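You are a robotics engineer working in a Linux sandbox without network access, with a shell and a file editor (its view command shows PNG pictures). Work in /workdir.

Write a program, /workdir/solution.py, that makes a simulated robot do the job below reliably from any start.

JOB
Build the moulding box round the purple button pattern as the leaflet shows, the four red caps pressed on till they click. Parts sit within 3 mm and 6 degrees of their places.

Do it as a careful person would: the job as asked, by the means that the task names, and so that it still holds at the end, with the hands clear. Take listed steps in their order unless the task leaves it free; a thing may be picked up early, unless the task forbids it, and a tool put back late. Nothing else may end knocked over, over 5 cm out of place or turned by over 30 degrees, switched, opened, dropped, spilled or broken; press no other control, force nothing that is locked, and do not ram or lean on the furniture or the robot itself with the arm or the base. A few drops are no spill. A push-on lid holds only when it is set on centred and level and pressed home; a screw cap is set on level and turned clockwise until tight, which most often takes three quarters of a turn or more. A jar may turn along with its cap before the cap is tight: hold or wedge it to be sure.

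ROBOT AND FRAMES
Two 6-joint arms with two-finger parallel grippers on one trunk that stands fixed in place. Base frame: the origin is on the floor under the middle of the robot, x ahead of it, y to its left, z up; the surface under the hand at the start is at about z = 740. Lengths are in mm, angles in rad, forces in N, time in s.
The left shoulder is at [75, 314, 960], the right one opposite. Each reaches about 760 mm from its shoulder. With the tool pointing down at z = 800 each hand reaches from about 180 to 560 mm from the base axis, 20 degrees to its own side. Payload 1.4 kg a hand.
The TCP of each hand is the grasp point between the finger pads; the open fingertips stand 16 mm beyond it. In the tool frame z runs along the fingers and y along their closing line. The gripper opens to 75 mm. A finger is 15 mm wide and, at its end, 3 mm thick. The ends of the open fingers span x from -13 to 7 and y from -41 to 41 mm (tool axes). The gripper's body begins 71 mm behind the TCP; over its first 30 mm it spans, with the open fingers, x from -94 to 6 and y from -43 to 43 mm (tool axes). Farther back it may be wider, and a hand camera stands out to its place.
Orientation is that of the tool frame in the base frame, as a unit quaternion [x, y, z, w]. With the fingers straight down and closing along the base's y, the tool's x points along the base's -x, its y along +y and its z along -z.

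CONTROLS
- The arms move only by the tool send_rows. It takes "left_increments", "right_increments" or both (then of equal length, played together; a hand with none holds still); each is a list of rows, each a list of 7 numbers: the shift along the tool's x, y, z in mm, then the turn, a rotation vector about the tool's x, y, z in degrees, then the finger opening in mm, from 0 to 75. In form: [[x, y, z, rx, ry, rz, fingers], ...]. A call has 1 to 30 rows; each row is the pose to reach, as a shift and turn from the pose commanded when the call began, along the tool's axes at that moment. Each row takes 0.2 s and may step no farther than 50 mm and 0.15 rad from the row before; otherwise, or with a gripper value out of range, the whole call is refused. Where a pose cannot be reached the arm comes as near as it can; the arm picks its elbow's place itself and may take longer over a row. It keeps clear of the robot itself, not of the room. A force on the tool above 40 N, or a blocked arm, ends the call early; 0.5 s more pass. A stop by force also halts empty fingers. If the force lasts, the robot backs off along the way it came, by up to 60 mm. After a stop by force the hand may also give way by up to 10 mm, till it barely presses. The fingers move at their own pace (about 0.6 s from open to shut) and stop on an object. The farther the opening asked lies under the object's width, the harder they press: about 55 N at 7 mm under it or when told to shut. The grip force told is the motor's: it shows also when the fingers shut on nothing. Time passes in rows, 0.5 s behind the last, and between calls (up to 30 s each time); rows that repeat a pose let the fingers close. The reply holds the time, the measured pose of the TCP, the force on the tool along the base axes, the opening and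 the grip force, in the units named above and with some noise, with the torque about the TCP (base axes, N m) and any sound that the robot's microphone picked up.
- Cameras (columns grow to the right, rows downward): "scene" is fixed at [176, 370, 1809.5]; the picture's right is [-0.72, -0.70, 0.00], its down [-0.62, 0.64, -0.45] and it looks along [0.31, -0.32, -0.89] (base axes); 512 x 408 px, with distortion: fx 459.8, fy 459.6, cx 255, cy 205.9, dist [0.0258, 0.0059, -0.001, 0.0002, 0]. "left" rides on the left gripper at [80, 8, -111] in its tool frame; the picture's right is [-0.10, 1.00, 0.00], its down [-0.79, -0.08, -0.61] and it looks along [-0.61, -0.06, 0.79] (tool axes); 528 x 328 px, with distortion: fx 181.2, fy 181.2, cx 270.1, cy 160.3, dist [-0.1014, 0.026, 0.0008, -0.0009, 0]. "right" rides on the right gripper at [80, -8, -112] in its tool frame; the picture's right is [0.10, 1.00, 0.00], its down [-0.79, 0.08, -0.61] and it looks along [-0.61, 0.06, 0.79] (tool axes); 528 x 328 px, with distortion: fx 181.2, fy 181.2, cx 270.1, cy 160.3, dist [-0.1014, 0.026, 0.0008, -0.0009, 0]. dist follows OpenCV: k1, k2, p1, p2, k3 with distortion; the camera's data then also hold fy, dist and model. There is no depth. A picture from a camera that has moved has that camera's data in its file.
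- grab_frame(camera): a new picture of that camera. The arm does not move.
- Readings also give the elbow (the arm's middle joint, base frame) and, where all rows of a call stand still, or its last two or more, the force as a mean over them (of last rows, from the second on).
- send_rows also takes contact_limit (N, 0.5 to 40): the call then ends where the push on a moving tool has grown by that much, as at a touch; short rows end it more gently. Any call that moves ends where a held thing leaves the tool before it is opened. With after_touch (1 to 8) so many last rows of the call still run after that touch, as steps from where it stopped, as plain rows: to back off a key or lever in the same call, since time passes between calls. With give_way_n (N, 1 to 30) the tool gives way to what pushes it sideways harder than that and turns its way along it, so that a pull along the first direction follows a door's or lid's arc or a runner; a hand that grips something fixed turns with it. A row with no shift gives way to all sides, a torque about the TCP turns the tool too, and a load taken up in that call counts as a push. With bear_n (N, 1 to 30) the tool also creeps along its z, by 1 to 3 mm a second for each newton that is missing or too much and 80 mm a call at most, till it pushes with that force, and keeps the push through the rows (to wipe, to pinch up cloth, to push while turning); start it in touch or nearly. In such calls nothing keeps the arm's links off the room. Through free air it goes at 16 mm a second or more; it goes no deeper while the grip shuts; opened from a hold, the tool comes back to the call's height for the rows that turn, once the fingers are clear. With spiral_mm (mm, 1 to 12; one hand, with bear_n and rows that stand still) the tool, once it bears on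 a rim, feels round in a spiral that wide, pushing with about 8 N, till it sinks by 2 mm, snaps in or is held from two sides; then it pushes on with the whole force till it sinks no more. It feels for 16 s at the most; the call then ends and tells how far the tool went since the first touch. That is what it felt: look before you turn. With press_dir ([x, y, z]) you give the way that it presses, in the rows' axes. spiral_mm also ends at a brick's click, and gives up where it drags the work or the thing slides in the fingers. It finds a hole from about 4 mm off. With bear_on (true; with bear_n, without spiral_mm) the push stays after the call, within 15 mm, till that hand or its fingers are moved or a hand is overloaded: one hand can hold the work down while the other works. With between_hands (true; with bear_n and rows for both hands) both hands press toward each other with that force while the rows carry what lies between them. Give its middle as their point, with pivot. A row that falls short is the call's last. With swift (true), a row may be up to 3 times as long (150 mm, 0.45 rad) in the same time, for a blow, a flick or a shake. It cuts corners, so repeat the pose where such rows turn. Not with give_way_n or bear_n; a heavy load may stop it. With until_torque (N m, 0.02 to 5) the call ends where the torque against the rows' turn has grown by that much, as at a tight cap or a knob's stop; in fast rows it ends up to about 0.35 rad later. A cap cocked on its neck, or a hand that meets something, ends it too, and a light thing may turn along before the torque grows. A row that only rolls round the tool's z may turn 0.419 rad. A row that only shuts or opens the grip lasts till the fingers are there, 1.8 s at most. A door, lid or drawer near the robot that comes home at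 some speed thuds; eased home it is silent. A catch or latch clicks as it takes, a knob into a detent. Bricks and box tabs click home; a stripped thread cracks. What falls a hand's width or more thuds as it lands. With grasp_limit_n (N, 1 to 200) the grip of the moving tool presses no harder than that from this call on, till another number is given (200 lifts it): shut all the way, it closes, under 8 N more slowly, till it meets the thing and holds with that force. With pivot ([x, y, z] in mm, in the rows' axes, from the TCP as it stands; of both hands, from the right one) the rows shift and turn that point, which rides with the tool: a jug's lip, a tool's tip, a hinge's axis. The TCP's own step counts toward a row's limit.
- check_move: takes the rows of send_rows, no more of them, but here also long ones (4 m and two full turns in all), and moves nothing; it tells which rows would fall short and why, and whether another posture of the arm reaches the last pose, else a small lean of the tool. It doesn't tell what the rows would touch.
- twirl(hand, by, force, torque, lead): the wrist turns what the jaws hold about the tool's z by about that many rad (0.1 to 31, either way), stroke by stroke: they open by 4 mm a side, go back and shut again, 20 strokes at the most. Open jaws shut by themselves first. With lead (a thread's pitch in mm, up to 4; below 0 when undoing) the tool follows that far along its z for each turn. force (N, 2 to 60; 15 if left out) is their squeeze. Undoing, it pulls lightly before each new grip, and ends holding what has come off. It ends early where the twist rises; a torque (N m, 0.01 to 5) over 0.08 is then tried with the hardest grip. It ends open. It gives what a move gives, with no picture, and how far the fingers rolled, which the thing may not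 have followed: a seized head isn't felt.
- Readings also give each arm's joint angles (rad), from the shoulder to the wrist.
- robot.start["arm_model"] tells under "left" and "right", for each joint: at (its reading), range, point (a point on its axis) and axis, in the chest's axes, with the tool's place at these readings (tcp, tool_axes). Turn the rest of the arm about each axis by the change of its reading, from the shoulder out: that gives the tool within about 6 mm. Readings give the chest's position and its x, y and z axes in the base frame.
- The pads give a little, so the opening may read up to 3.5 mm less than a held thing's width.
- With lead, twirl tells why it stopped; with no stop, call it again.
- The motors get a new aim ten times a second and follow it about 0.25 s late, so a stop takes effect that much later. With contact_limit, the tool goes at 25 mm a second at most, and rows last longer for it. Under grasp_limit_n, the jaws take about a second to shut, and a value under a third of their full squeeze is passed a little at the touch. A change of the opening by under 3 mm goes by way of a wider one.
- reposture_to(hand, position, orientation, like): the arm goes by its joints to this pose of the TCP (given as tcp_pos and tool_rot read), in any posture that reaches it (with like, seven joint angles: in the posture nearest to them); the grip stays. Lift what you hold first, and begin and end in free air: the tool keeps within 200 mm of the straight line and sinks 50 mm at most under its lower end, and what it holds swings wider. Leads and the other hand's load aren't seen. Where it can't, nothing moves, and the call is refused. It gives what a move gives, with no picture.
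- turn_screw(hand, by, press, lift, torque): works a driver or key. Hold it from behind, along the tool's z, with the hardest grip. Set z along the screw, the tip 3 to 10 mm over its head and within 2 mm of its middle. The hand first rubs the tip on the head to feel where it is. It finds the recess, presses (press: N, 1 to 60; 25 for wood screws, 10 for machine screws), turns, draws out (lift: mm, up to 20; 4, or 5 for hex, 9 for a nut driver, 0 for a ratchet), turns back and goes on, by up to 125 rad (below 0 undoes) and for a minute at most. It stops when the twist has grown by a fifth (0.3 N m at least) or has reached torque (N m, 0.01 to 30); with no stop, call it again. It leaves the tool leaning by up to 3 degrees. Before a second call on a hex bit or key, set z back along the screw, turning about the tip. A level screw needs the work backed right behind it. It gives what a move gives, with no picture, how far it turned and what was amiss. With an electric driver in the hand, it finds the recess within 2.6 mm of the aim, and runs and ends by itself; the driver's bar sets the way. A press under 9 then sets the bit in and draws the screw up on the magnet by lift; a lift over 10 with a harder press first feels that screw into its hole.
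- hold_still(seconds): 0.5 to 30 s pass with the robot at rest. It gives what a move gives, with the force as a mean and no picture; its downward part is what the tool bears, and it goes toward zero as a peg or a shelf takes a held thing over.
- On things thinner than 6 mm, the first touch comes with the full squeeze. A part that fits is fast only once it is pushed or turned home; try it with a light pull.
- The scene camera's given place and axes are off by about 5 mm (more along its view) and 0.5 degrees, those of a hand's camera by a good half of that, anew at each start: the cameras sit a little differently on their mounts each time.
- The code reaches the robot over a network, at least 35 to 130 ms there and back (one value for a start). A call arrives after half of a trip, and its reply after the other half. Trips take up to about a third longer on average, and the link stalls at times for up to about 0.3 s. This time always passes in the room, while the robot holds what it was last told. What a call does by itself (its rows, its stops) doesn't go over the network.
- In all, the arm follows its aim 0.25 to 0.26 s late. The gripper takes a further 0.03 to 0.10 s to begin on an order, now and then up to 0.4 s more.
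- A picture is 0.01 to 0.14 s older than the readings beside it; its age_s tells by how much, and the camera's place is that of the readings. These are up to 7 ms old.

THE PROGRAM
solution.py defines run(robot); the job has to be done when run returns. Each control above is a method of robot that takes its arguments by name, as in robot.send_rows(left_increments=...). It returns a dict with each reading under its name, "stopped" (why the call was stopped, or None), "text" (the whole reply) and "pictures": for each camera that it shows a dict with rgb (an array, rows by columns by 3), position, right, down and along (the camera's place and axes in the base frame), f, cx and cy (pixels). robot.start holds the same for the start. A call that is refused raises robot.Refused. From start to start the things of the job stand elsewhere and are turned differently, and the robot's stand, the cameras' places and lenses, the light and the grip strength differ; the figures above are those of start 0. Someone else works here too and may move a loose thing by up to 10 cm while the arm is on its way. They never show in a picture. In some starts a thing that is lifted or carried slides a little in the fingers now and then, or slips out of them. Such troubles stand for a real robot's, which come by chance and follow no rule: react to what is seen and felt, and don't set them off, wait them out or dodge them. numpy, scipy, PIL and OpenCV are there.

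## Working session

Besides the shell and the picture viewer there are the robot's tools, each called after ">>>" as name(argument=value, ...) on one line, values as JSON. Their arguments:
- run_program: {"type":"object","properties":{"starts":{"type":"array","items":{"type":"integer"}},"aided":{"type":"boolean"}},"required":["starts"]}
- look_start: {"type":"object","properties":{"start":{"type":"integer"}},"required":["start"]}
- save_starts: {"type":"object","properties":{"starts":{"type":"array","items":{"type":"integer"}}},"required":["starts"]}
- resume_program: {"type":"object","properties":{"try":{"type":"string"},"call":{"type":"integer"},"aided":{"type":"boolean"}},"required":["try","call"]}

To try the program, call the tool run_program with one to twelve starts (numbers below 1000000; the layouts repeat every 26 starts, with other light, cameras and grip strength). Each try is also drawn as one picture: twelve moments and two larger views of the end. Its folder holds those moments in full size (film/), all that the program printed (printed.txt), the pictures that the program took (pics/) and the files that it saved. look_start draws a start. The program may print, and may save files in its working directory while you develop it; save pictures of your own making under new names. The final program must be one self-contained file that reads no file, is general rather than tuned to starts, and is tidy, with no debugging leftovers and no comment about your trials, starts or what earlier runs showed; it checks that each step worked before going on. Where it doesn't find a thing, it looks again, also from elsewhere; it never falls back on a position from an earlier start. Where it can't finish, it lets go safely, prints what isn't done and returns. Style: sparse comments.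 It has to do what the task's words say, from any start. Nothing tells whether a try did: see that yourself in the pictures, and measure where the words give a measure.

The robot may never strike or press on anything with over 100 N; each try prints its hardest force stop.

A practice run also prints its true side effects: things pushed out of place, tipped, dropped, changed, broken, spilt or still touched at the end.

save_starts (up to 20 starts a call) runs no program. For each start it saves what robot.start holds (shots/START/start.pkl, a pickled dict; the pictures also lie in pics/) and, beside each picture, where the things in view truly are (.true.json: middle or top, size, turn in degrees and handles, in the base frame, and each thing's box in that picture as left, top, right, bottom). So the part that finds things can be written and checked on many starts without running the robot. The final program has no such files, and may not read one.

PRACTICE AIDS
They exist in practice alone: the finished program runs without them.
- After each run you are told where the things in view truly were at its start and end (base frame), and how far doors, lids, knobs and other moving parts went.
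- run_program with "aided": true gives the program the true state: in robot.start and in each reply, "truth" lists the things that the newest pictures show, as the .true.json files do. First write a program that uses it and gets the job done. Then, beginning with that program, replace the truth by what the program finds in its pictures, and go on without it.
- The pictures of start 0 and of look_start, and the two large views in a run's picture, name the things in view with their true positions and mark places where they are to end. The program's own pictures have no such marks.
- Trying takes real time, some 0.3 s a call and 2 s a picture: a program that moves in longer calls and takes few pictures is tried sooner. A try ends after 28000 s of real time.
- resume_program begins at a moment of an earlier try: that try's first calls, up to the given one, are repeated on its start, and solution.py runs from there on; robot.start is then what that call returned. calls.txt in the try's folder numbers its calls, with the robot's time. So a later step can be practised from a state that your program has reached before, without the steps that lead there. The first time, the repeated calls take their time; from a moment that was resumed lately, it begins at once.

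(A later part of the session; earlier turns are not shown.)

```bash
cd /workdir; cat runs/008_start1/trace.txt; grep -v -e land -e centre runs/008_start7/trace.txt; wc -l src/*
```

```text
[3 7s] stand [617.07  80.2  744.26]
[5 16s] look left q 0.93 943 [ 8.67  5.2   2.59  0.68  4.66 -0.91]
[7 20s] look left q 0.96 1180 [-0.43  0.25  1.06  0.19 -0.22 -0.11]
[9 23s] look left q 0.92 658 [-0.88 -0.84 -0.73 -0.25  0.1  -0.01]
[11 26s] look left q 0.95 1040 [ 0.42  0.16  0.08  0.18 -0.11 -0.05]
[14 37s] look right q 0.91 925 [ 1.53 -8.23  0.61 -0.46  4.08 -0.62]
[16 42s] look right q 0.93 889 [ 1.29  1.96  2.54 -0.46  0.01  0.01]
[18 46s] look right q 0.83 410 [ 0.23 -1.21  0.71  0.12 -0.01 -0.1 ]
[20 49s] look right q 0.92 685 [-0.97  0.02  0.15 -0.06  0.01  0.08]
[22 54s] mount [ 2.47  2.34  0.15  0.01 -0.31 -0.03] lags [-10.96 -31.   -16.87 -23.   -15.   -17.33   9.76  20.    18.    17.76  14.    15.  ]
[22 54s] mount [-3.07  0.54  2.08  0.   -0.43 -0.03] lags [ -9.01 -31.   -18.39 -23.   -15.   -15.49   5.    20.    18.    21.    14.    15.97]
[22 54s] pattern (array([-174.55,  140.32,    7.94]), 1)
[22 54s] cone (array([-154.8 , -346.36,   10.01]), 0)
[22 54s] cone (array([-127.89, -132.18,   10.01]), 0)
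[22 54s] cap (array([-103.47, -359.68,    7.01]), 0)
[22 54s] cap (array([ -60.63, -158.24,    7.01]), 0)
[22 54s] cap (array([-191.85, -217.19,    7.01]), 0)
[22 54s] cap (array([  -0.26, -266.74,    7.01]), 0)
[22 54s] bridge (array([  49.63, -380.58,    8.2 ]), 4)
[22 54s] pin (array([-141.5 ,   35.14,   52.01]), 0)
[25 74s] land 0 [ -1.28 -15.15  53.9  -23.17  -3.76  -1.48]
[26 76s] land 0 [  3.24  16.19 -17.77  15.39   1.8    0.19]
[27 78s] land 0 [ -2.4  -50.42 113.95 -46.12  -1.46  -6.68]
[28 81s] land 0 [ -1.83 -26.58  76.5  -30.28   0.98   6.69]
[29 84s] land 0 [-3.42 -6.76 41.72 -5.56 -1.04 -1.6 ]
[30 86s] land 0 [-1.64  1.58 -0.7   6.31 -4.25 -1.13]
[31 87s] centre [ -1.6   12.41 -27.65  14.14  -1.76  -1.84]
[32 89s] land 1 [ 1.54 17.85 12.03  8.95  2.38  2.08]
[33 92s] land 1 [  6.41  30.66 -66.33  30.95   3.15  10.07]
[34 94s] land 1 [  8.12  15.   -21.67  -0.24   0.96   3.41]
[35 96s] land 1 [ -0.08 -35.83  36.9  -28.01   0.84  -4.12]
[36 98s] land 1 [ -4.48 -37.68  48.69 -32.41   0.93   0.02]
[37 100s] land 1 [ -0.02   6.54 -40.73  20.05  -0.06   2.58]
[38 101s] centre [ -1.    21.71 -61.12  27.91  -1.5   -1.11]
[39 103s] land 2 [-3.21 -9.26 15.   -2.21 -6.45 -8.1 ]
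[40 106s] land 2 [-4.28 10.13 -9.34  4.35 -0.37  1.65]
[41 109s] land 2 [ -2.73 -10.55  24.43  -1.85  -0.44  -6.95]
[42 111s] land 2 [   3.86   46.64 -100.31   41.94    1.74    3.33]
[43 114s] land 2 [ -3.99  -7.63   8.3  -11.09  -2.41  -2.76]
[44 116s] land 2 [ 1.85 -4.96 16.37 -1.51  4.91  0.74]
[45 118s] centre [ -2.4  -13.17  23.62 -13.67  -0.93  -0.78]
[46 120s] land 3 [ -1.69 -18.37  38.84 -19.89  -5.38  -2.6 ]
[47 123s] land 3 [  1.71 -20.51  32.   -17.48  -1.05   3.39]
[48 126s] land 3 [-0.07 -8.25 32.81 -6.14  4.49  2.43]
[49 129s] land 3 [ -1.72  46.14 -69.61  37.59  -1.49  -2.17]
[50 132s] land 3 [  3.94 -21.23  75.68 -36.14   2.53   0.29]
[51 134s] land 3 [ -3.58  51.1  -88.13  37.77  -1.68   1.07]
[52 136s] centre [ -0.82   2.86 -11.81   1.5   -0.61  -0.86]
[54 142s] land 0 [ -1.9   22.86 -64.61  24.56  -1.97  -1.34]
[55 144s] land 0 [-1.08 -7.82  5.91 -8.62  2.3  -3.35]
[56 147s] land 0 [ 4.08 13.93 -7.63  2.84  3.18  2.77]
[57 149s] land 0 [ -2.1    5.98 -32.15  18.    -3.05  -0.21]
[58 152s] land 0 [  7.28  14.38 -23.97   4.36   5.23   4.94]
[59 154s] land 0 [-0.44 -3.6  -9.06 -0.82  0.86 -1.26]
[60 155s] centre [ -3.19   7.8  -19.46  10.21  -2.56  -1.51]
[61 158s] land 1 [ -0.91 -11.95  12.01  -7.73  -3.83  -3.81]
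[62 160s] land 1 [ -2.77 -15.81  57.24 -33.16  -3.26   0.48]
[63 162s] land 1 [-4.44 11.27 -8.18 -4.33  0.18  0.09]
[64 165s] land 1 [  3.23   5.4  -28.75   6.9    4.39   3.02]
[65 167s] land 1 [  0.07 -13.97  40.07 -13.46  -0.56   0.71]
[66 170s] land 1 [-0.68 -7.55 34.93 -8.63 -2.79 -0.14]
[67 171s] centre [ -3.81   6.25 -21.81   7.87  -3.22  -1.62]
[68 174s] land 2 [ -1.46  28.63 -28.98  23.35   0.03   2.71]
[69 176s] land 2 [  2.74  26.62 -54.73  34.65   2.93  -4.87]
[70 179s] land 2 [ -2.06   0.43 -12.24  16.99   0.44   0.36]
[71 182s] land 2 [ -0.24 -10.7   36.01  -5.7   -3.09  -3.58]
[72 185s] land 2 [  0.41  -9.59  33.77 -12.27   2.12   0.85]
[73 188s] land 2 [  0.31  15.53 -36.86  19.66  -4.3    3.89]
[74 189s] centre [  -1.84    6.23 -101.89   27.12   -1.83   -1.45]
[75 192s] land 3 [  0.07  43.58 -12.18  11.03   1.84  -6.08]
[76 194s] land 3 [  2.35 -11.98  14.81  -3.34   5.44   2.51]
[77 198s] land 3 [ -0.63 -25.2   71.38 -30.27  -1.66   0.5 ]
[78 201s] land 3 [ -0.98  16.57 -15.68  16.33  -4.63  -1.97]
[79 204s] land 3 [ -0.19  48.45 -71.99  31.79   4.48   3.59]
[80 206s] land 3 [ -0.48  -6.83  19.89 -10.55  -1.78  -2.18]
[81 208s] centre [ -2.57  13.78 -31.28  13.72  -1.26  -0.18]
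[3 7s] stand [520.93  27.82 749.99]
[5 16s] look left q 0.95 999 [-0.61 -3.58 -4.69 -0.01  2.61  4.63]
[7 20s] look left q 0.94 1322 [ 4.15 -0.38  0.25  0.12  0.14  0.02]
[9 23s] look left q 0.92 593 [-0.01 -0.49 -0.29 -0.02  0.04 -0.07]
[11 27s] look left q 0.96 930 [ 0.13  0.48  0.04  0.13 -0.07 -0.1 ]
[14 36s] look right q 0.95 938 [-10.38  -3.8    0.64  -0.19   1.51  -0.28]
[16 42s] look right q 0.91 886 [-0.64 -0.32  0.12 -0.17 -0.06  0.  ]
[18 46s] look right q 0.88 447 [ 2.02 -1.42  0.94  0.15 -0.12 -0.02]
[20 49s] look right q 0.95 769 [ 0.94  0.01  0.79  0.02 -0.02  0.04]
[22 53s] mount [ 4.17 -1.15 -2.36 -0.03 -0.39 -0.34] lags [ -4.13 -24.81 -20.   -23.   -15.   -17.25   6.91  26.    18.    19.84  14.    15.  ]
[22 53s] mount [-5.43  1.42  8.16 -0.46 -0.28 -0.23] lags [ -7.06 -26.83 -18.82 -23.   -15.   -16.     5.    22.99  18.    21.    14.    11.2 ]
[22 53s] pattern (array([-171.39,   71.04,    8.01]), 0)
[22 53s] cone (array([-129.77, -165.94,   10.01]), 0)
[22 53s] cone (array([-211.35,  144.92,   -1.  ]), 90)
[22 53s] cap (array([-129.45, -244.46,    7.01]), 0)
[22 53s] cap (array([  11.9 , -151.85,    7.01]), 0)
[22 53s] cap (array([ -52.05, -380.35,    2.8 ]), 22)
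[22 53s] cap (array([-211.83, -133.61,    2.57]), 21)
[22 53s] bridge (array([  84.09, -375.7 ,    8.23]), 4)
[22 53s] pin (array([ 144.8 , -283.45,   52.01]), 0)
  202 src/1_geom.py
  169 src/2_shapes.py
  118 src/3_kit.py
  312 src/4_vision.py
  178 src/5_bench.py
  202 src/6_arm.py
  117 src/7_cell.py
   33 src/x_log.py
 1331 total
```

```bash
cd /workdir && grep -e land -e centre runs/008_start7/trace.txt | cut -d']' -f2- | paste - - | column -t | cut -c1-150; python3 - <<'E'
import pickle
for s in (1,7):
    L=pickle.load(open(f'/workdir/runs/008_start{s}/log.pkl','rb'))
    for i in (30,60): print(L[i][2]['right_joint angles'])
E
```

```text
[0.553, 1.196, 0.0, 0.443, 1.29, 1.569, 0.14]
[0.478, 1.246, 0.0, 0.415, 0.773, 1.573, 0.063]
[0.595, 0.796, 0.0, 1.115, 0.969, 1.593, 0.159]
[0.506, 0.731, 0.0, 1.351, 0.319, 1.6, 0.056]bash: column: command not found
```

```bash
cd /workdir && ls -la . src w runs | head -100 && wc -l src/*.py && cat w/build.sh
```

```text
.:
total 104
drwxr-xr-x  9 agent agent  4096 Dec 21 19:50 .
drwxr-xr-x 22 root  root   4096 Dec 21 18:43 ..
drwxr-xr-x  2 agent agent  4096 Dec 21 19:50 __pycache__
drwxr-xr-x  2 agent agent  4096 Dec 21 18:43 pics
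drwxr-xr-x 11 agent agent  4096 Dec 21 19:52 runs
drwxr-xr-x 28 agent agent  4096 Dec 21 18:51 shots
-rw-r--r--  1 agent agent 67540 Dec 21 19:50 solution.py
drwxr-xr-x  2 agent agent  4096 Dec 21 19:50 src
drwxr-xr-x  3 agent agent  4096 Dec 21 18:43 start0
drwxr-xr-x  3 agent agent  4096 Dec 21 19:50 w

runs:
total 44
drwxr-xr-x 11 agent agent 4096 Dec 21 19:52 .
drwxr-xr-x  9 agent agent 4096 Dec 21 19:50 ..
drwxr-xr-x  3 agent agent 4096 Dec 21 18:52 003_start3
drwxr-xr-x  4 agent agent 4096 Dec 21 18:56 004_start0
drwxr-xr-x  4 agent agent 4096 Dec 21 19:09 005_start0
drwxr-xr-x  4 agent agent 4096 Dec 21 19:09 005_start11
drwxr-xr-x  4 agent agent 4096 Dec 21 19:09 005_start3
drwxr-xr-x  4 agent agent 4096 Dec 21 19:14 006_start0
drwxr-xr-x  4 agent agent 4096 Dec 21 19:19 007_start0
drwxr-xr-x  4 agent agent 4096 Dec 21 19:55 008_start1
drwxr-xr-x  4 agent agent 4096 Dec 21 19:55 008_start7

src:
total 88
drwxr-xr-x 2 agent agent  4096 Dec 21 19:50 .
drwxr-xr-x 9 agent agent  4096 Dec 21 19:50 ..
-rw-r--r-- 1 agent agent  7912 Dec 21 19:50 1_geom.py
-rw-r--r-- 1 agent agent  8306 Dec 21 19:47 2_shapes.py
-rw-r--r-- 1 agent agent  6504 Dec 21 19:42 3_kit.py
-rw-r--r-- 1 agent agent 16293 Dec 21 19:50 4_vision.py
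-rw-r--r-- 1 agent agent  9526 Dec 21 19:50 5_bench.py
-rw-r--r-- 1 agent agent 10389 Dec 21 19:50 6_arm.py
-rw-r--r-- 1 agent agent  5609 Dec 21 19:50 7_cell.py
-rw-r--r-- 1 agent agent  1546 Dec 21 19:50 x_log.py

w:
total 20144
drwxr-xr-x 3 agent agent    4096 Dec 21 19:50 .
drwxr-xr-x 9 agent agent    4096 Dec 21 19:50 ..
-rw-r--r-- 1 agent agent   66204 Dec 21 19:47 a.png
-rw-r--r-- 1 agent agent 4120945 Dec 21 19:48 a0.png
-rw-r--r-- 1 agent agent 4075098 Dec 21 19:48 a13.png
-rw-r--r-- 1 agent agent 2077492 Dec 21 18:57 b.png
-rw-r--r-- 1 agent agent     502 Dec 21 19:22 ba.py
-rw-r--r-- 1 agent agent     105 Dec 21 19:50 build.sh
-rw-r--r-- 1 agent agent    2361 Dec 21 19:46 dev.py
-rw-r--r-- 1 agent agent    1455 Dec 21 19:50 e1.py
-rw-r--r-- 1 agent agent    1533 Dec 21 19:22 fit0.py
-rw-r--r-- 1 agent agent    1123 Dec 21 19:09 fric.py
-rw-r--r-- 1 agent agent   60566 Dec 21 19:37 layouts.pkl
-rw-r--r-- 1 agent agent  136850 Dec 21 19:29 located.pkl
-rw-r--r-- 1 agent agent 2789124 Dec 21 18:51 m0.png
-rw-r--r-- 1 agent agent 2811167 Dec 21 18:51 m1.png
-rw-r--r-- 1 agent agent 2473088 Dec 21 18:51 m2.png
-rw-r--r-- 1 agent agent    2392 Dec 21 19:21 models0.py
-rw-r--r-- 1 agent agent     845 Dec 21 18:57 mont.py
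-rw-r--r-- 1 agent agent    1325 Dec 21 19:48 o1
-rw-r--r-- 1 agent agent    1461 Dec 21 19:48 o2
drwxr-xr-x 2 agent agent    4096 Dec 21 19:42 old
-rw-r--r-- 1 agent agent    1150 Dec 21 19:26 par.pkl
-rw-r--r-- 1 agent agent    1277 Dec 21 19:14 plot.py
-rw-r--r-- 1 agent agent     753 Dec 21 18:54 reach.py
-rw-r--r-- 1 agent agent 1906521 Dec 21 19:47 stats.pkl
-rw-r--r-- 1 agent agent    3601 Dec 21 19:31 t.py
-rw-r--r-- 1 agent agent    1816 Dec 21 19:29 t2.py
-rw-r--r-- 1 agent agent    1720 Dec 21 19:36 t3.py
-rw-r--r-- 1 agent agent    1009 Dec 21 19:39 t4.py
-rw-r--r-- 1 agent agent    1389 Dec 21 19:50 t5.py
-rw-r--r-- 1 agent agent    1726 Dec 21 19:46 t6.py
  202 src/1_geom.py
  169 src/2_shapes.py
  118 src/3_kit.py
  312 src/4_vision.py
  178 src/5_bench.py
  202 src/6_arm.py
  117 src/7_cell.py
   33 src/x_log.py
 1331 total
cat src/[1-9]_*.py src/x_log.py $1 > solution.py; python3 -m py_compile solution.py && wc -l solution.py
```

```bash
cd /workdir && cat src/1_geom.py src/2_shapes.py src/3_kit.py
```

```text
import functools
import itertools
import math

import cv2
import numpy as np
from scipy.spatial import ConvexHull
from scipy.spatial.transform import Rotation

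X, Y, Z = np.eye(3)
SIDES = ("left", "right")


# ---------------------------------------------------------------- frames

def norm(v):
    return float(np.linalg.norm(v))


def unit(v):
    v = np.asarray(v, float)
    return v / np.maximum(np.linalg.norm(v, axis=-1, keepdims=True), 1e-12)


def rotation(vec):
    return cv2.Rodrigues(np.asarray(vec, float).reshape(3, 1))[0]


def rotvec(R):
    return Rotation.from_matrix(R).as_rotvec()


def turn(axis, degrees):
    return rotation(unit(axis) * math.radians(degrees))


def frame(p=(0, 0, 0), R=None):
    T = np.eye(4)
    T[:3, 3] = p
    if R is not None:
        T[:3, :3] = R
    return T


def inverse(T):
    return frame(-T[:3, :3].T @ T[:3, 3], T[:3, :3].T)


def apply(T, points):
    return np.asarray(points, float) @ T[:3, :3].T + T[:3, 3]


def shifted(T, offset):
    return frame(T[:3, 3] + offset, T[:3, :3])


def nudged(T, d):
    """T shifted by d[:3] and turned by d[3:] about its own origin, in the parent's axes."""
    return frame(T[:3, 3] + d[:3], rotation(d[3:]) @ T[:3, :3])


def gap(T, start):
    """The nudge that takes start to T."""
    return np.r_[T[:3, 3] - start[:3, 3], rotvec(T[:3, :3] @ start[:3, :3].T)]


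def pivoted(about, d):
    """The motion that shifts a point by d[:3] and turns all else about it by d[3:]."""
    return frame(about + d[:3], rotation(d[3:])) @ frame(-np.asarray(about))


def spread_of(shift, degrees):
    """Covariance of a nudge from its standard deviations."""
    return np.diag(np.r_[np.ones(3) * shift, np.ones(3) * np.radians(degrees)] ** 2)


def twice(R):
    return np.kron(np.eye(2), R)


def skew(v):
    return np.array([[0, -v[2], v[1]], [v[2], 0, -v[0]], [-v[1], v[0], 0.0]])


def angle(a, b):
    return math.degrees(math.acos(np.clip(unit(a) @ unit(b), -1, 1)))


def wrap(degrees):
    return (degrees + 180) % 360 - 180


def heading(v):
    return math.degrees(math.atan2(v[1], v[0]))


def swing(a, b):
    """The shortest rotation that takes direction a to direction b."""
    axis = np.cross(a, b)
    if norm(axis) < 1e-9:
        axis = np.cross(a, X if abs(unit(a)[0]) < 0.9 else Y)
    return turn(axis, angle(a, b))


def tool_down(azimuth, lean=0.0, roll=0.0):
    """Fingers down, spun by roll, then leant so that their tips point out along the azimuth."""
    return turn(Z, azimuth) @ turn(Y, -lean) @ turn(Z, roll) @ np.diag([-1.0, 1.0, -1.0])


# ---------------------------------------------------------------- kinematics

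class Kinematics:
    """Closed-form model of one arm: yaw, three pitches, wrist yaw and roll."""

    JOINTS = [0, 1, 3, 4, 5, 6]
    STRAIGHT = np.array([0, math.pi / 2, 0, 0, math.pi / 2, 0])

    def __init__(self, model, chest):
        T, points, axes = np.eye(4), [], []
        for j, q in zip(self.JOINTS, self.STRAIGHT):
            point, axis = np.add(model["point"][j], chest), unit(model["axis"][j])
            points.append(apply(T, point))
            axes.append(T[:3, :3] @ axis)
            R = rotation(axis * (q - model["at"][j]))
            T = T @ frame(point - R @ point, R)
        tcp = apply(T, np.add(model["tcp"], chest))
        self.low, self.high = np.array(model["range"])[self.JOINTS].T
        self.base = np.array([points[0][0], points[0][1], points[1][2]])
        self.offset = points[1][0] - points[0][0]
        self.upper = points[2][0] - points[1][0]
        fore = points[3] - points[2]
        self.fore, self.crook = math.hypot(fore[0], fore[2]), math.atan2(fore[2], fore[0])
        self.link = points[4][0] - points[3][0]
        self.hand = np.array([points[3][2] - tcp[2], 0, tcp[0] - points[4][0]])
        self.signs = np.sign([axes[0][2], axes[4][2], axes[5][0]])

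    def chain(self, q):
        """The tool's pose, and a point on each joint's axis with that axis."""
        yaw = self.signs[0] * q[0]
        out, across = np.array([math.cos(yaw), math.sin(yaw), 0]), np.array([-math.sin(yaw), math.cos(yaw), 0])
        pitch = q[1] - math.pi / 2 + np.array([0, q[2] - self.crook, q[2] + q[3]])
        links = np.cos(pitch)[:, None] * out - np.sin(pitch)[:, None] * Z
        shoulder = self.base + self.offset * out
        elbow, wrist, knuckle = shoulder + np.cumsum(links * [[self.upper], [self.fore], [self.link]], axis=0)
        up = math.sin(pitch[2]) * out + math.cos(pitch[2]) * Z
        side, roll = self.signs[1] * (q[4] - math.pi / 2), self.signs[2] * q[5]
        z = math.cos(side) * links[2] + math.sin(side) * across
        y = math.cos(side) * across - math.sin(side) * links[2]
        R = np.array([math.sin(roll) * y - math.cos(roll) * up, math.cos(roll) * y + math.sin(roll) * up, z]).T
        points = np.array([self.base, shoulder, elbow, wrist, knuckle, knuckle])
        axes = np.array([self.signs[0] * Z, across, across, across, self.signs[1] * up, self.signs[2] * z])
        return frame(knuckle + R @ self.hand, R), points, axes

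    def pose(self, q):
        return self.chain(q)[0]

    def jacobian(self, q):
        T, points, axes = self.chain(q)
        return np.vstack([np.cross(axes, T[:3, 3] - points).T, axes.T])

    def solve(self, T, least_bend=0.0):
        """Joint angles for one pose or a stack of poses; the arm stretches toward one too far."""
        R, x, z = T[..., :3, :3], T[..., :3, 0], T[..., :3, 2]
        knuckle = T[..., :3, 3] - R @ self.hand - self.base
        yaw = np.arctan2(knuckle[..., 1], knuckle[..., 0])
        out = np.stack([np.cos(yaw), np.sin(yaw), 0 * yaw], -1)
        across = np.stack([-np.sin(yaw), np.cos(yaw), 0 * yaw], -1)
        side = np.arcsin(np.clip((z * across).sum(-1), -1, 1))
        pitch = np.arctan2(-z[..., 2], (z * out).sum(-1))
        up = np.sin(pitch)[..., None] * out + np.cos(pitch)[..., None] * Z
        roll = np.arctan2((T[..., :3, 1] * up).sum(-1), -(x * up).sum(-1))
        r = np.hypot(knuckle[..., 0], knuckle[..., 1]) - self.offset - self.link * np.cos(pitch)
        drop = -knuckle[..., 2] - self.link * np.sin(pitch)
        cosine = (r * r + drop * drop - self.upper ** 2 - self.fore ** 2) / (2 * self.upper * self.fore)
        bend = np.arccos(np.clip(cosine, -1, math.cos(least_bend)))
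        upper = np.arctan2(drop, r) - np.arctan2(self.fore * np.sin(bend), self.upper + self.fore * np.cos(bend))
        elbow = bend + self.crook
        return np.stack([self.signs[0] * yaw, upper + math.pi / 2, elbow, pitch - upper - elbow,
                         self.signs[1] * side + math.pi / 2, self.signs[2] * roll], -1)

    def slack(self, q):
        """How far (rad) the posture is from the nearest joint limit or the stretched elbow."""
        room = np.minimum(q - self.low, self.high - q)
        room[..., 2] = np.minimum(room[..., 2], (q[..., 2] - self.crook) / 3)
        return room.min(-1)

    def loads(self, q):
        """Rough torques (N m) of the arm's own weight on its joints."""
        T, points, axes = self.chain(q)
        centres = np.vstack([(points[1:4] + points[2:5]) / 2, points[4] + 60 * T[:3, 2]])
        levers = (np.cross(centres - points[:, None], -Z) * axes[:, None]).sum(-1)
        return (levers * (np.arange(4) >= np.minimum(np.arange(6) - 1, 3)[:, None])) @ [0.012, 0.009, 0.004, 0.008]

    def refine(self, q, T):
        """Joint angles that agree both with rounded readings and with the pose read."""
        weight = np.array([10.0] * 3 + [1200.0] * 3)
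        J = self.jacobian(q) * weight[:, None]
        return q + np.linalg.solve(J.T @ J + np.eye(6) / 0.0006 ** 2, J.T @ (gap(T, self.pose(q)) * weight))

    def joints_of(self, reply, side):
        T = frame(reply[side + "_tcp_pos"], Rotation.from_quat(reply[side + "_tool_rot"]).as_matrix())
        return self.refine(np.array(reply[side + "_joint angles"])[self.JOINTS], T)


# ---------------------------------------------------------------- shapes

COLOURS = {
    "table": (158, 155, 149), "board": (170, 143, 115), "wood": (205, 165, 108), "plate": (235, 224, 206),
    "paper": (240, 229, 210), "post": (102, 101, 99), "steel": (145, 139, 130), "finger": (48, 46, 44),
    "red": (230, 72, 58), "green": (82, 160, 75), "yellow": (240, 200, 55), "blue": (95, 142, 188),
    "purple": (168, 124, 196), "grey": (120, 121, 121), "hole": (25, 25, 25),
}
STUFF = list(COLOURS)
PALETTE = np.array(list(COLOURS.values()), float)


class Solid:
    """The convex hull of some points. Only marked solids are matched against pictures."""

    def __init__(self, points, stuff, marked=True):
        hull = ConvexHull(points)
        points = np.asarray(points, float)
        same = np.abs(hull.equations[:, None] - hull.equations).max(-1) < 1e-5
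        first, face = np.unique(same.argmax(1), return_inverse=True)
        self.planes = hull.equations[first]
        self.corners = points[hull.vertices]
        edges = [(*np.delete(hull.simplices[i], k), face[i], face[n])
                 for i, row in enumerate(hull.neighbors) for k, n in enumerate(row) if face[i] < face[n]]
        edges = np.array(edges)
        self.ends, self.faces = points[edges[:, :2]], self.planes[edges[:, 2:]]
        self.stuff, self.marked = STUFF.index(stuff), marked
        self.centre = (self.corners.min(0) + self.corners.max(0)) / 2
        self.radius = np.linalg.norm(self.corners - self.centre, axis=1).max()

    def skin(self, spacing):
        """Points about evenly spread over the corners, edges and faces."""
        points = [self.corners]
        points += [np.linspace(a, b, math.ceil(norm(b - a) / spacing) + 1) for a, b in self.ends]
        grid = np.stack(np.meshgrid(*map(np.arange, self.corners.min(0), self.corners.max(0), [spacing] * 3)), -1)
        grid = grid.reshape(-1, 3)
        height = grid @ self.planes[:, :3].T + self.planes[:, 3]
        under = (height.max(1) < 0) & (height.max(1) > -spacing)
        points.append((grid - height.max(1)[:, None] * self.planes[height.argmax(1), :3])[under])
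        points = np.vstack(points)
        return points[np.sort(np.unique(np.round(points / (0.7 * spacing)), axis=0, return_index=True)[1])]


def box(x, y, z, stuff, bevel=0.0, marked=True):
    corners = np.array(list(itertools.product(x, y, z)), float)
    inward = np.sign(corners.mean(0) - corners) * bevel
    return Solid(np.vstack([corners + inward * (1 - axis) for axis in np.eye(3)]), stuff, marked)


def lathe(profile, stuff, at=(0, 0, 0), facets=24, marked=True):
    a = np.arange(facets) * 2 * math.pi / facets
    grow = 1 + (1 - math.cos(math.pi / facets)) * 2 / 3
    rings = [np.c_[r * grow * np.cos(a), r * grow * np.sin(a), z + 0 * a] for r, z in profile]
    return Solid(np.vstack(rings) + at, stuff, marked)


class Shape:
    """A rigid union of convex solids."""

    def __init__(self, solids):
        self.solids = solids
        self.centres = np.array([s.centre for s in solids])
        self.radii = np.array([s.radius for s in solids])
        self.stuffs = np.array([s.stuff for s in solids])
        self.corners = np.vstack([s.corners for s in solids])
        marked = [s for s in solids if s.marked]
        self.ends = np.vstack([s.ends for s in marked] + [np.zeros((0, 2, 3))])
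        self.faces = np.vstack([s.faces for s in marked] + [np.zeros((0, 2, 4))])
        self.owner = np.repeat([i for i, s in enumerate(solids) if s.marked], [len(s.ends) for s in marked]).astype(int)

    def cast(self, origin, rays):
        """Distance, solid and surface normal of each unit ray's first hit."""
        depth, which, normal = np.full(len(rays), np.inf), np.zeros(len(rays), int), np.zeros((len(rays), 3))
        offset = self.centres - origin
        along = rays @ offset.T
        near = ((offset ** 2).sum(1) - along ** 2 < self.radii ** 2) & (along > -self.radii)
        for k in np.flatnonzero(near.any(0)):
            rows, planes = np.flatnonzero(near[:, k]), self.solids[k].planes
            slope = rays[rows] @ planes[:, :3].T
            slope[np.abs(slope) < 1e-9] = 1e-9
            t = -(planes[:, :3] @ origin + planes[:, 3]) / slope
            entries = np.where(slope < 0, t, -np.inf)
            entry = entries.max(1)
            hit = (entry < np.where(slope > 0, t, np.inf).min(1)) & (entry > 0) & (entry < depth[rows])
            rows = rows[hit]
            depth[rows], which[rows], normal[rows] = entry[hit], k, planes[entries[hit].argmax(1), :3]
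        return depth, which, normal

    def outline(self, eye):
        """Edges that are silhouettes or sharp creases from this point of view."""
        front = self.faces[:, :, :3] @ eye + self.faces[:, :, 3] > 0
        sharp = (self.faces[:, 0, :3] * self.faces[:, 1, :3]).sum(1) < 0.5
        keep = (front[:, 0] != front[:, 1]) | (front[:, 0] & sharp)
        return self.ends[keep], self.owner[keep]

    def clearance(self, points, reach):
        """A lower bound on each point's distance from the shape; negative inside, reach at most."""
        result = np.full(len(points), float(reach))
        apart = (points ** 2).sum(1)[:, None] - 2 * points @ self.centres.T + (self.centres ** 2).sum(1)
        near = apart < (self.radii + reach) ** 2
        for k in np.flatnonzero(near.any(0)):
            rows, planes = np.flatnonzero(near[:, k]), self.solids[k].planes
            result[rows] = np.minimum(result[rows], (points[rows] @ planes[:, :3].T + planes[:, 3]).max(1))
        return result


class Body:
    def __init__(self, shape, pose=np.eye(4), marked=False):
        self.shape, self.pose, self.marked = shape, pose, marked

    def moved(self, motion):
        return Body(self.shape, motion @ self.pose, self.marked)


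class Ground:
    """A height map of the bench, in 1 mm cells."""

    CORNER, SIZE = np.array([-400, -640]), (780, 1240)
    MARGINS = (0, 2, 4, 7, 12, 22)

    def __init__(self, bodies, under=None):
        self.height = np.full(self.SIZE, TABLE, np.float32) if under is None else under.height.copy()
        for body in bodies:
            for solid in body.shape.solids:
                self.stamp(solid, body.pose)

    def stamp(self, solid, pose):
        corners = apply(pose, solid.corners)[:, :2] - self.CORNER
        low = np.clip(np.floor(corners.min(0)), 0, self.SIZE).astype(int)
        high = np.clip(np.ceil(corners.max(0)) + 1, 0, self.SIZE).astype(int)
        x, y = np.arange(low[0], high[0])[:, None] + self.CORNER[0], np.arange(low[1], high[1]) + self.CORNER[1]
        top, bottom = np.full(high - low, np.inf), np.full(high - low, -np.inf)
        for a, b, c, d in solid.planes @ inverse(pose):
            c = c if abs(c) > 1e-6 else 1e-6
            level = (0.01 - a * x - b * y - d) / c
            top, bottom = (np.minimum(top, level), bottom) if c > 0 else (top, np.maximum(bottom, level))
        cells = self.height[low[0]:high[0], low[1]:high[1]]
        np.maximum(cells, np.where(top >= bottom, top, TABLE), out=cells)

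    def grown(self):
        maps = [self.height]
        for step in np.diff(self.MARGINS):
            maps.append(cv2.dilate(maps[-1], cv2.getStructuringElement(cv2.MORPH_ELLIPSE, (2 * step + 1,) * 2)))
        return np.stack(maps, -1).reshape(-1, len(maps))

    def shrunk(self):
        return cv2.erode(self.height, np.ones((3, 3))).ravel()

    def cells(self, points):
        ij = np.clip((points[..., :2] - self.CORNER + 0.5).astype(int), 0, np.subtract(self.SIZE, 1))
        return ij[..., 0] * self.SIZE[1] + ij[..., 1]

    def clearance(self, points):
        """How far each point is from what stands on the bench, 24 mm at most."""
        above = points[..., 2:].astype(np.float32) - self.grown[self.cells(points)]
        return np.minimum(above, np.float32(self.MARGINS) * 1.05 + 0.9).max(-1)

    def lift(self, points):
        """How far each set of points must rise, or may sink, to rest on the bench."""
        return (self.shrunk[self.cells(points)] - points[..., 2]).max(-1)


def placed(poses, points):
    """The points as each of a stack of poses puts them."""
    return points @ np.swapaxes(poses[..., :3, :3], -1, -2) + poses[..., None, :3, 3]


# ---------------------------------------------------------------- the kit
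# All places are in the base's frame: its middle at board level, x toward the leaflet, y toward the wall racks.

BENCH_LEVEL, TABLE, PLATE, POCKET, POST, STUD, WALL, NOTCH = 749.0, -9.0, 20.0, 16.0, 68.0, 7.0, 47.5, 41.0
POSTS = [(52, 68), (52, -68), (-52, 68), (-52, -68)]
PEGS = [(0, 54), (0, -54)]
RACKS, RACK_Y = {"short wall": (-90, -30), "notched wall": (30, 90)}, 245
QUARTERS = list(itertools.product((-1, 1), (-1, 1)))


def board_shape():
    solids = [box((-200, 330), (-370, 370), (TABLE, 0), "board"),
              box((-230, 700), (-800, 800), (-40, TABLE), "table", marked=False),
              box((27, 63), (-218, -182), (0, 26), "wood"),
              Solid([(x + d, y, z) for x, z in ((132.8, 5.6), (283.1, 268.4)) for y in (-210, 210) for d in (0, 2)],
                    "paper")]
    for s, t in QUARTERS:
        solids.append(box((s * 86, s * 96), (t * 76, t * 111), (0, 8), "wood"))
        solids.append(box((s * 61, s * 96), (t * 101, t * 111), (0, 8), "wood"))
    for name, half in (("short wall", 35), ("notched wall", 50)):
        for x, s in itertools.product(RACKS[name], (-1, 1)):
            solids.append(box((x + s * 4, x + s * 12), (RACK_Y - half, RACK_Y + half), (0, 12), "wood"))
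    return Shape(solids)


def base_shape():
    def peg(x, y, z):
        return lathe([(3, z), (3, z + STUD - 1.5), (1.8, z + STUD)], "steel", (x, y, 0), 8, marked=False)

    solids = [box((-85, 85), (-100, 100), (0, POCKET), "plate")] + [peg(x, y, PLATE) for x, y in PEGS]
    for s in (-1, 1):
        solids.append(box((s * 27.6, s * 85), (-100, 100), (0, PLATE), "plate"))
        solids.append(box((-85, 85), (s * 40.6, s * 100), (0, PLATE), "plate"))
    for x, y in POSTS:
        solids.append(peg(x, y, POST))
        for along_x, along_y in (((-5, 12), (-5, 12)), ((3.55, 12), (-12, 12)), ((-12, 12), (3.55, 12)),
                                 ((-12, -3.55), (-12, -3.55))):
            solids.append(box(x + np.sign(x) * np.array(along_x), y + np.sign(y) * np.array(along_y),
                              (PLATE, POST), "post"))
    return Shape(solids)


def finger_solids(width):
    slices = [(15.3, 3.0, -6, -0.2), (-8.8, 7.0, -28.3, 0.7), (-50, 24, -60, 2.2), (-62, 27, -94, 2.2)]
    return [Solid([(x, s * (width / 2 + y), z) for z, outer, back, inner in slices[i:i + 2]
                   for x in (5.7, back) for y in (inner, outer)], "finger", marked=i < 2)
            for i in range(3) for s in (-1, 1)]


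PALM = box((-94, 8), (-50, 50), (-170, -62), "finger", marked=False)
HAND_CAMERA = [box((66, 102), (-24, 24), (-134, -96), "finger", 8, False),
               box((8, 80), (-12, 12), (-165, -112), "finger", 4, False)]


@functools.lru_cache(None)
def hand_shape(half_millimetres):
    return Shape(finger_solids(half_millimetres / 2) + [PALM])


@functools.lru_cache(None)
def hand_points(width):
    """Points on the hand, with the room that each should keep."""
    spacings = [4, 4, 9, 9, 18, 18, 25, 12, 20]
    points = np.vstack([s.skin(d) for s, d in zip(finger_solids(width) + [PALM] + HAND_CAMERA, spacings)])
    return points, np.interp(-points[:, 2], [0, 60], [1.0, 5.0])


class Kind:
    """A sort of part. Its frame stands in the middle of its foot, with x along its length."""

    def __init__(self, name, solids, middle, spins, rests, grips, entry):
        self.name, self.shape, self.middle, self.entry = name, Shape(solids), np.array([0, 0, middle]), entry
        self.colour = STUFF[solids[0].stuff]
        self.radius = np.linalg.norm(self.shape.corners - self.middle, axis=1).max()
        self.points = np.vstack([s.skin(min(6, self.radius / 4)) for s in solids if s.marked])
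        self.round = spins > 2
        self.spins = np.array([frame(R=turn(Z, a)) for a in np.arange(spins) * 360 / spins])
        self.rests = [np.eye(3)] + [turn(axis, degrees) for axis, degrees in rests]
        self.grips = grips


def kit():
    """Grips are (centre, closing axis, width, cost); entry is the height from which a part is let into its seat."""
    over, side = (X, 180), (X, 90)
    relief = [Solid([(x, y, z) for x, y in ((-29, -11), (-29, 11), (-9, 0)) for z in (16, 18)], "purple", False),
              box((8, 15), (-11, 11), (16, 18), "purple", marked=False),
              box((20, 27), (-11, 11), (16, 18), "purple", marked=False)]
    kinds = [
        Kind("pattern", [box((-40, 40), (-27, 27), (0, 16), "purple", 0.6)] + relief, 8, 1, [over, side, (X, -90)],
             [((x, 0, z), a, 54, abs(x) / 40 + (z > 14) * 0.3) for x in (-24, -12, 0, 12, 24) for z in (14, 16)
              for a in (Y, -Y)], 4),
        Kind("cone", [lathe([(8, 0), (8, 13), (5, 20)], "green")], 10, 36, [side, over],
             [((0, 0, z), Y, 16, cost) for z, cost in ((11, 0), (13, 0.3), (15, 1))], STUD),
        Kind("notched wall", [box((-62.5, 62.5), (-3, 3), (0, NOTCH), "blue")]
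             + [box((s * 16, s * 62.5), (-3, 3), (0, WALL), "blue") for s in (-1, 1)], 23, 2, [side, over],
             [((x, 0, z), a, 6, abs(x) / 80 + (z > 30) * 0.2) for x in (-24, -12, 0, 12, 24) for z in (29, 36)
              for a in (Y, -Y)]
             + [((x, 0, z), a, 46.5, 1 + (z - 49) / 2) for x in (-39.25, 39.25) for z in (49, 50) for a in (X, -X)], WALL),
        Kind("short wall", [box((-46.5, 46.5), (-3, 3), (0, WALL), "blue")], 23.7, 2, [side, (Y, 90)],
             [((x, 0, z), a, 6, abs(x) / 80 + (z - 36) / 20) for x in (-30, -20, -10, 0, 10, 20, 30) for z in (36, 43)
              for a in (Y, -Y)], WALL),
        Kind("cap", [lathe([(14, 0), (14, 12.7), (12.7, 14)], "red")], 7, 36, [over, side],
             [((0, 0, z), Y, 28, cost) for z, cost in ((11, 0), (12.5, 0.4))], STUD),
        Kind("bridge", [box((-66, 66), (-15, 15), (4, 21), "grey")]
             + [box((s * 57, s * 66), (-15, 15), (0, 21), "grey") for s in (-1, 1)]
             + [lathe([(7, 3.9), (7, 21.1)], "hole", facets=16)], 12, 2, [side, over],
             [((x, 0, z), a, 30, abs(x) / 50 + (z - 14) / 10) for x in (-30, -15, 0, 15, 30) for z in (14, 18)
              for a in (Y, -Y)], 11),
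        Kind("pin", [lathe([(5, 0), (6, 2), (6, 50)], "yellow", facets=16),
                     lathe([(6, 48), (13, 59), (13, 71)], "yellow")], 52, 36, [side, over],
             [((0, 0, z), Y, 26, cost) for z, cost in ((66, 0), (68, 0.3))], 45),
    ]
    return {kind.name: kind for kind in kinds}


BOARD, BASE, KINDS = board_shape(), base_shape(), kit()
```

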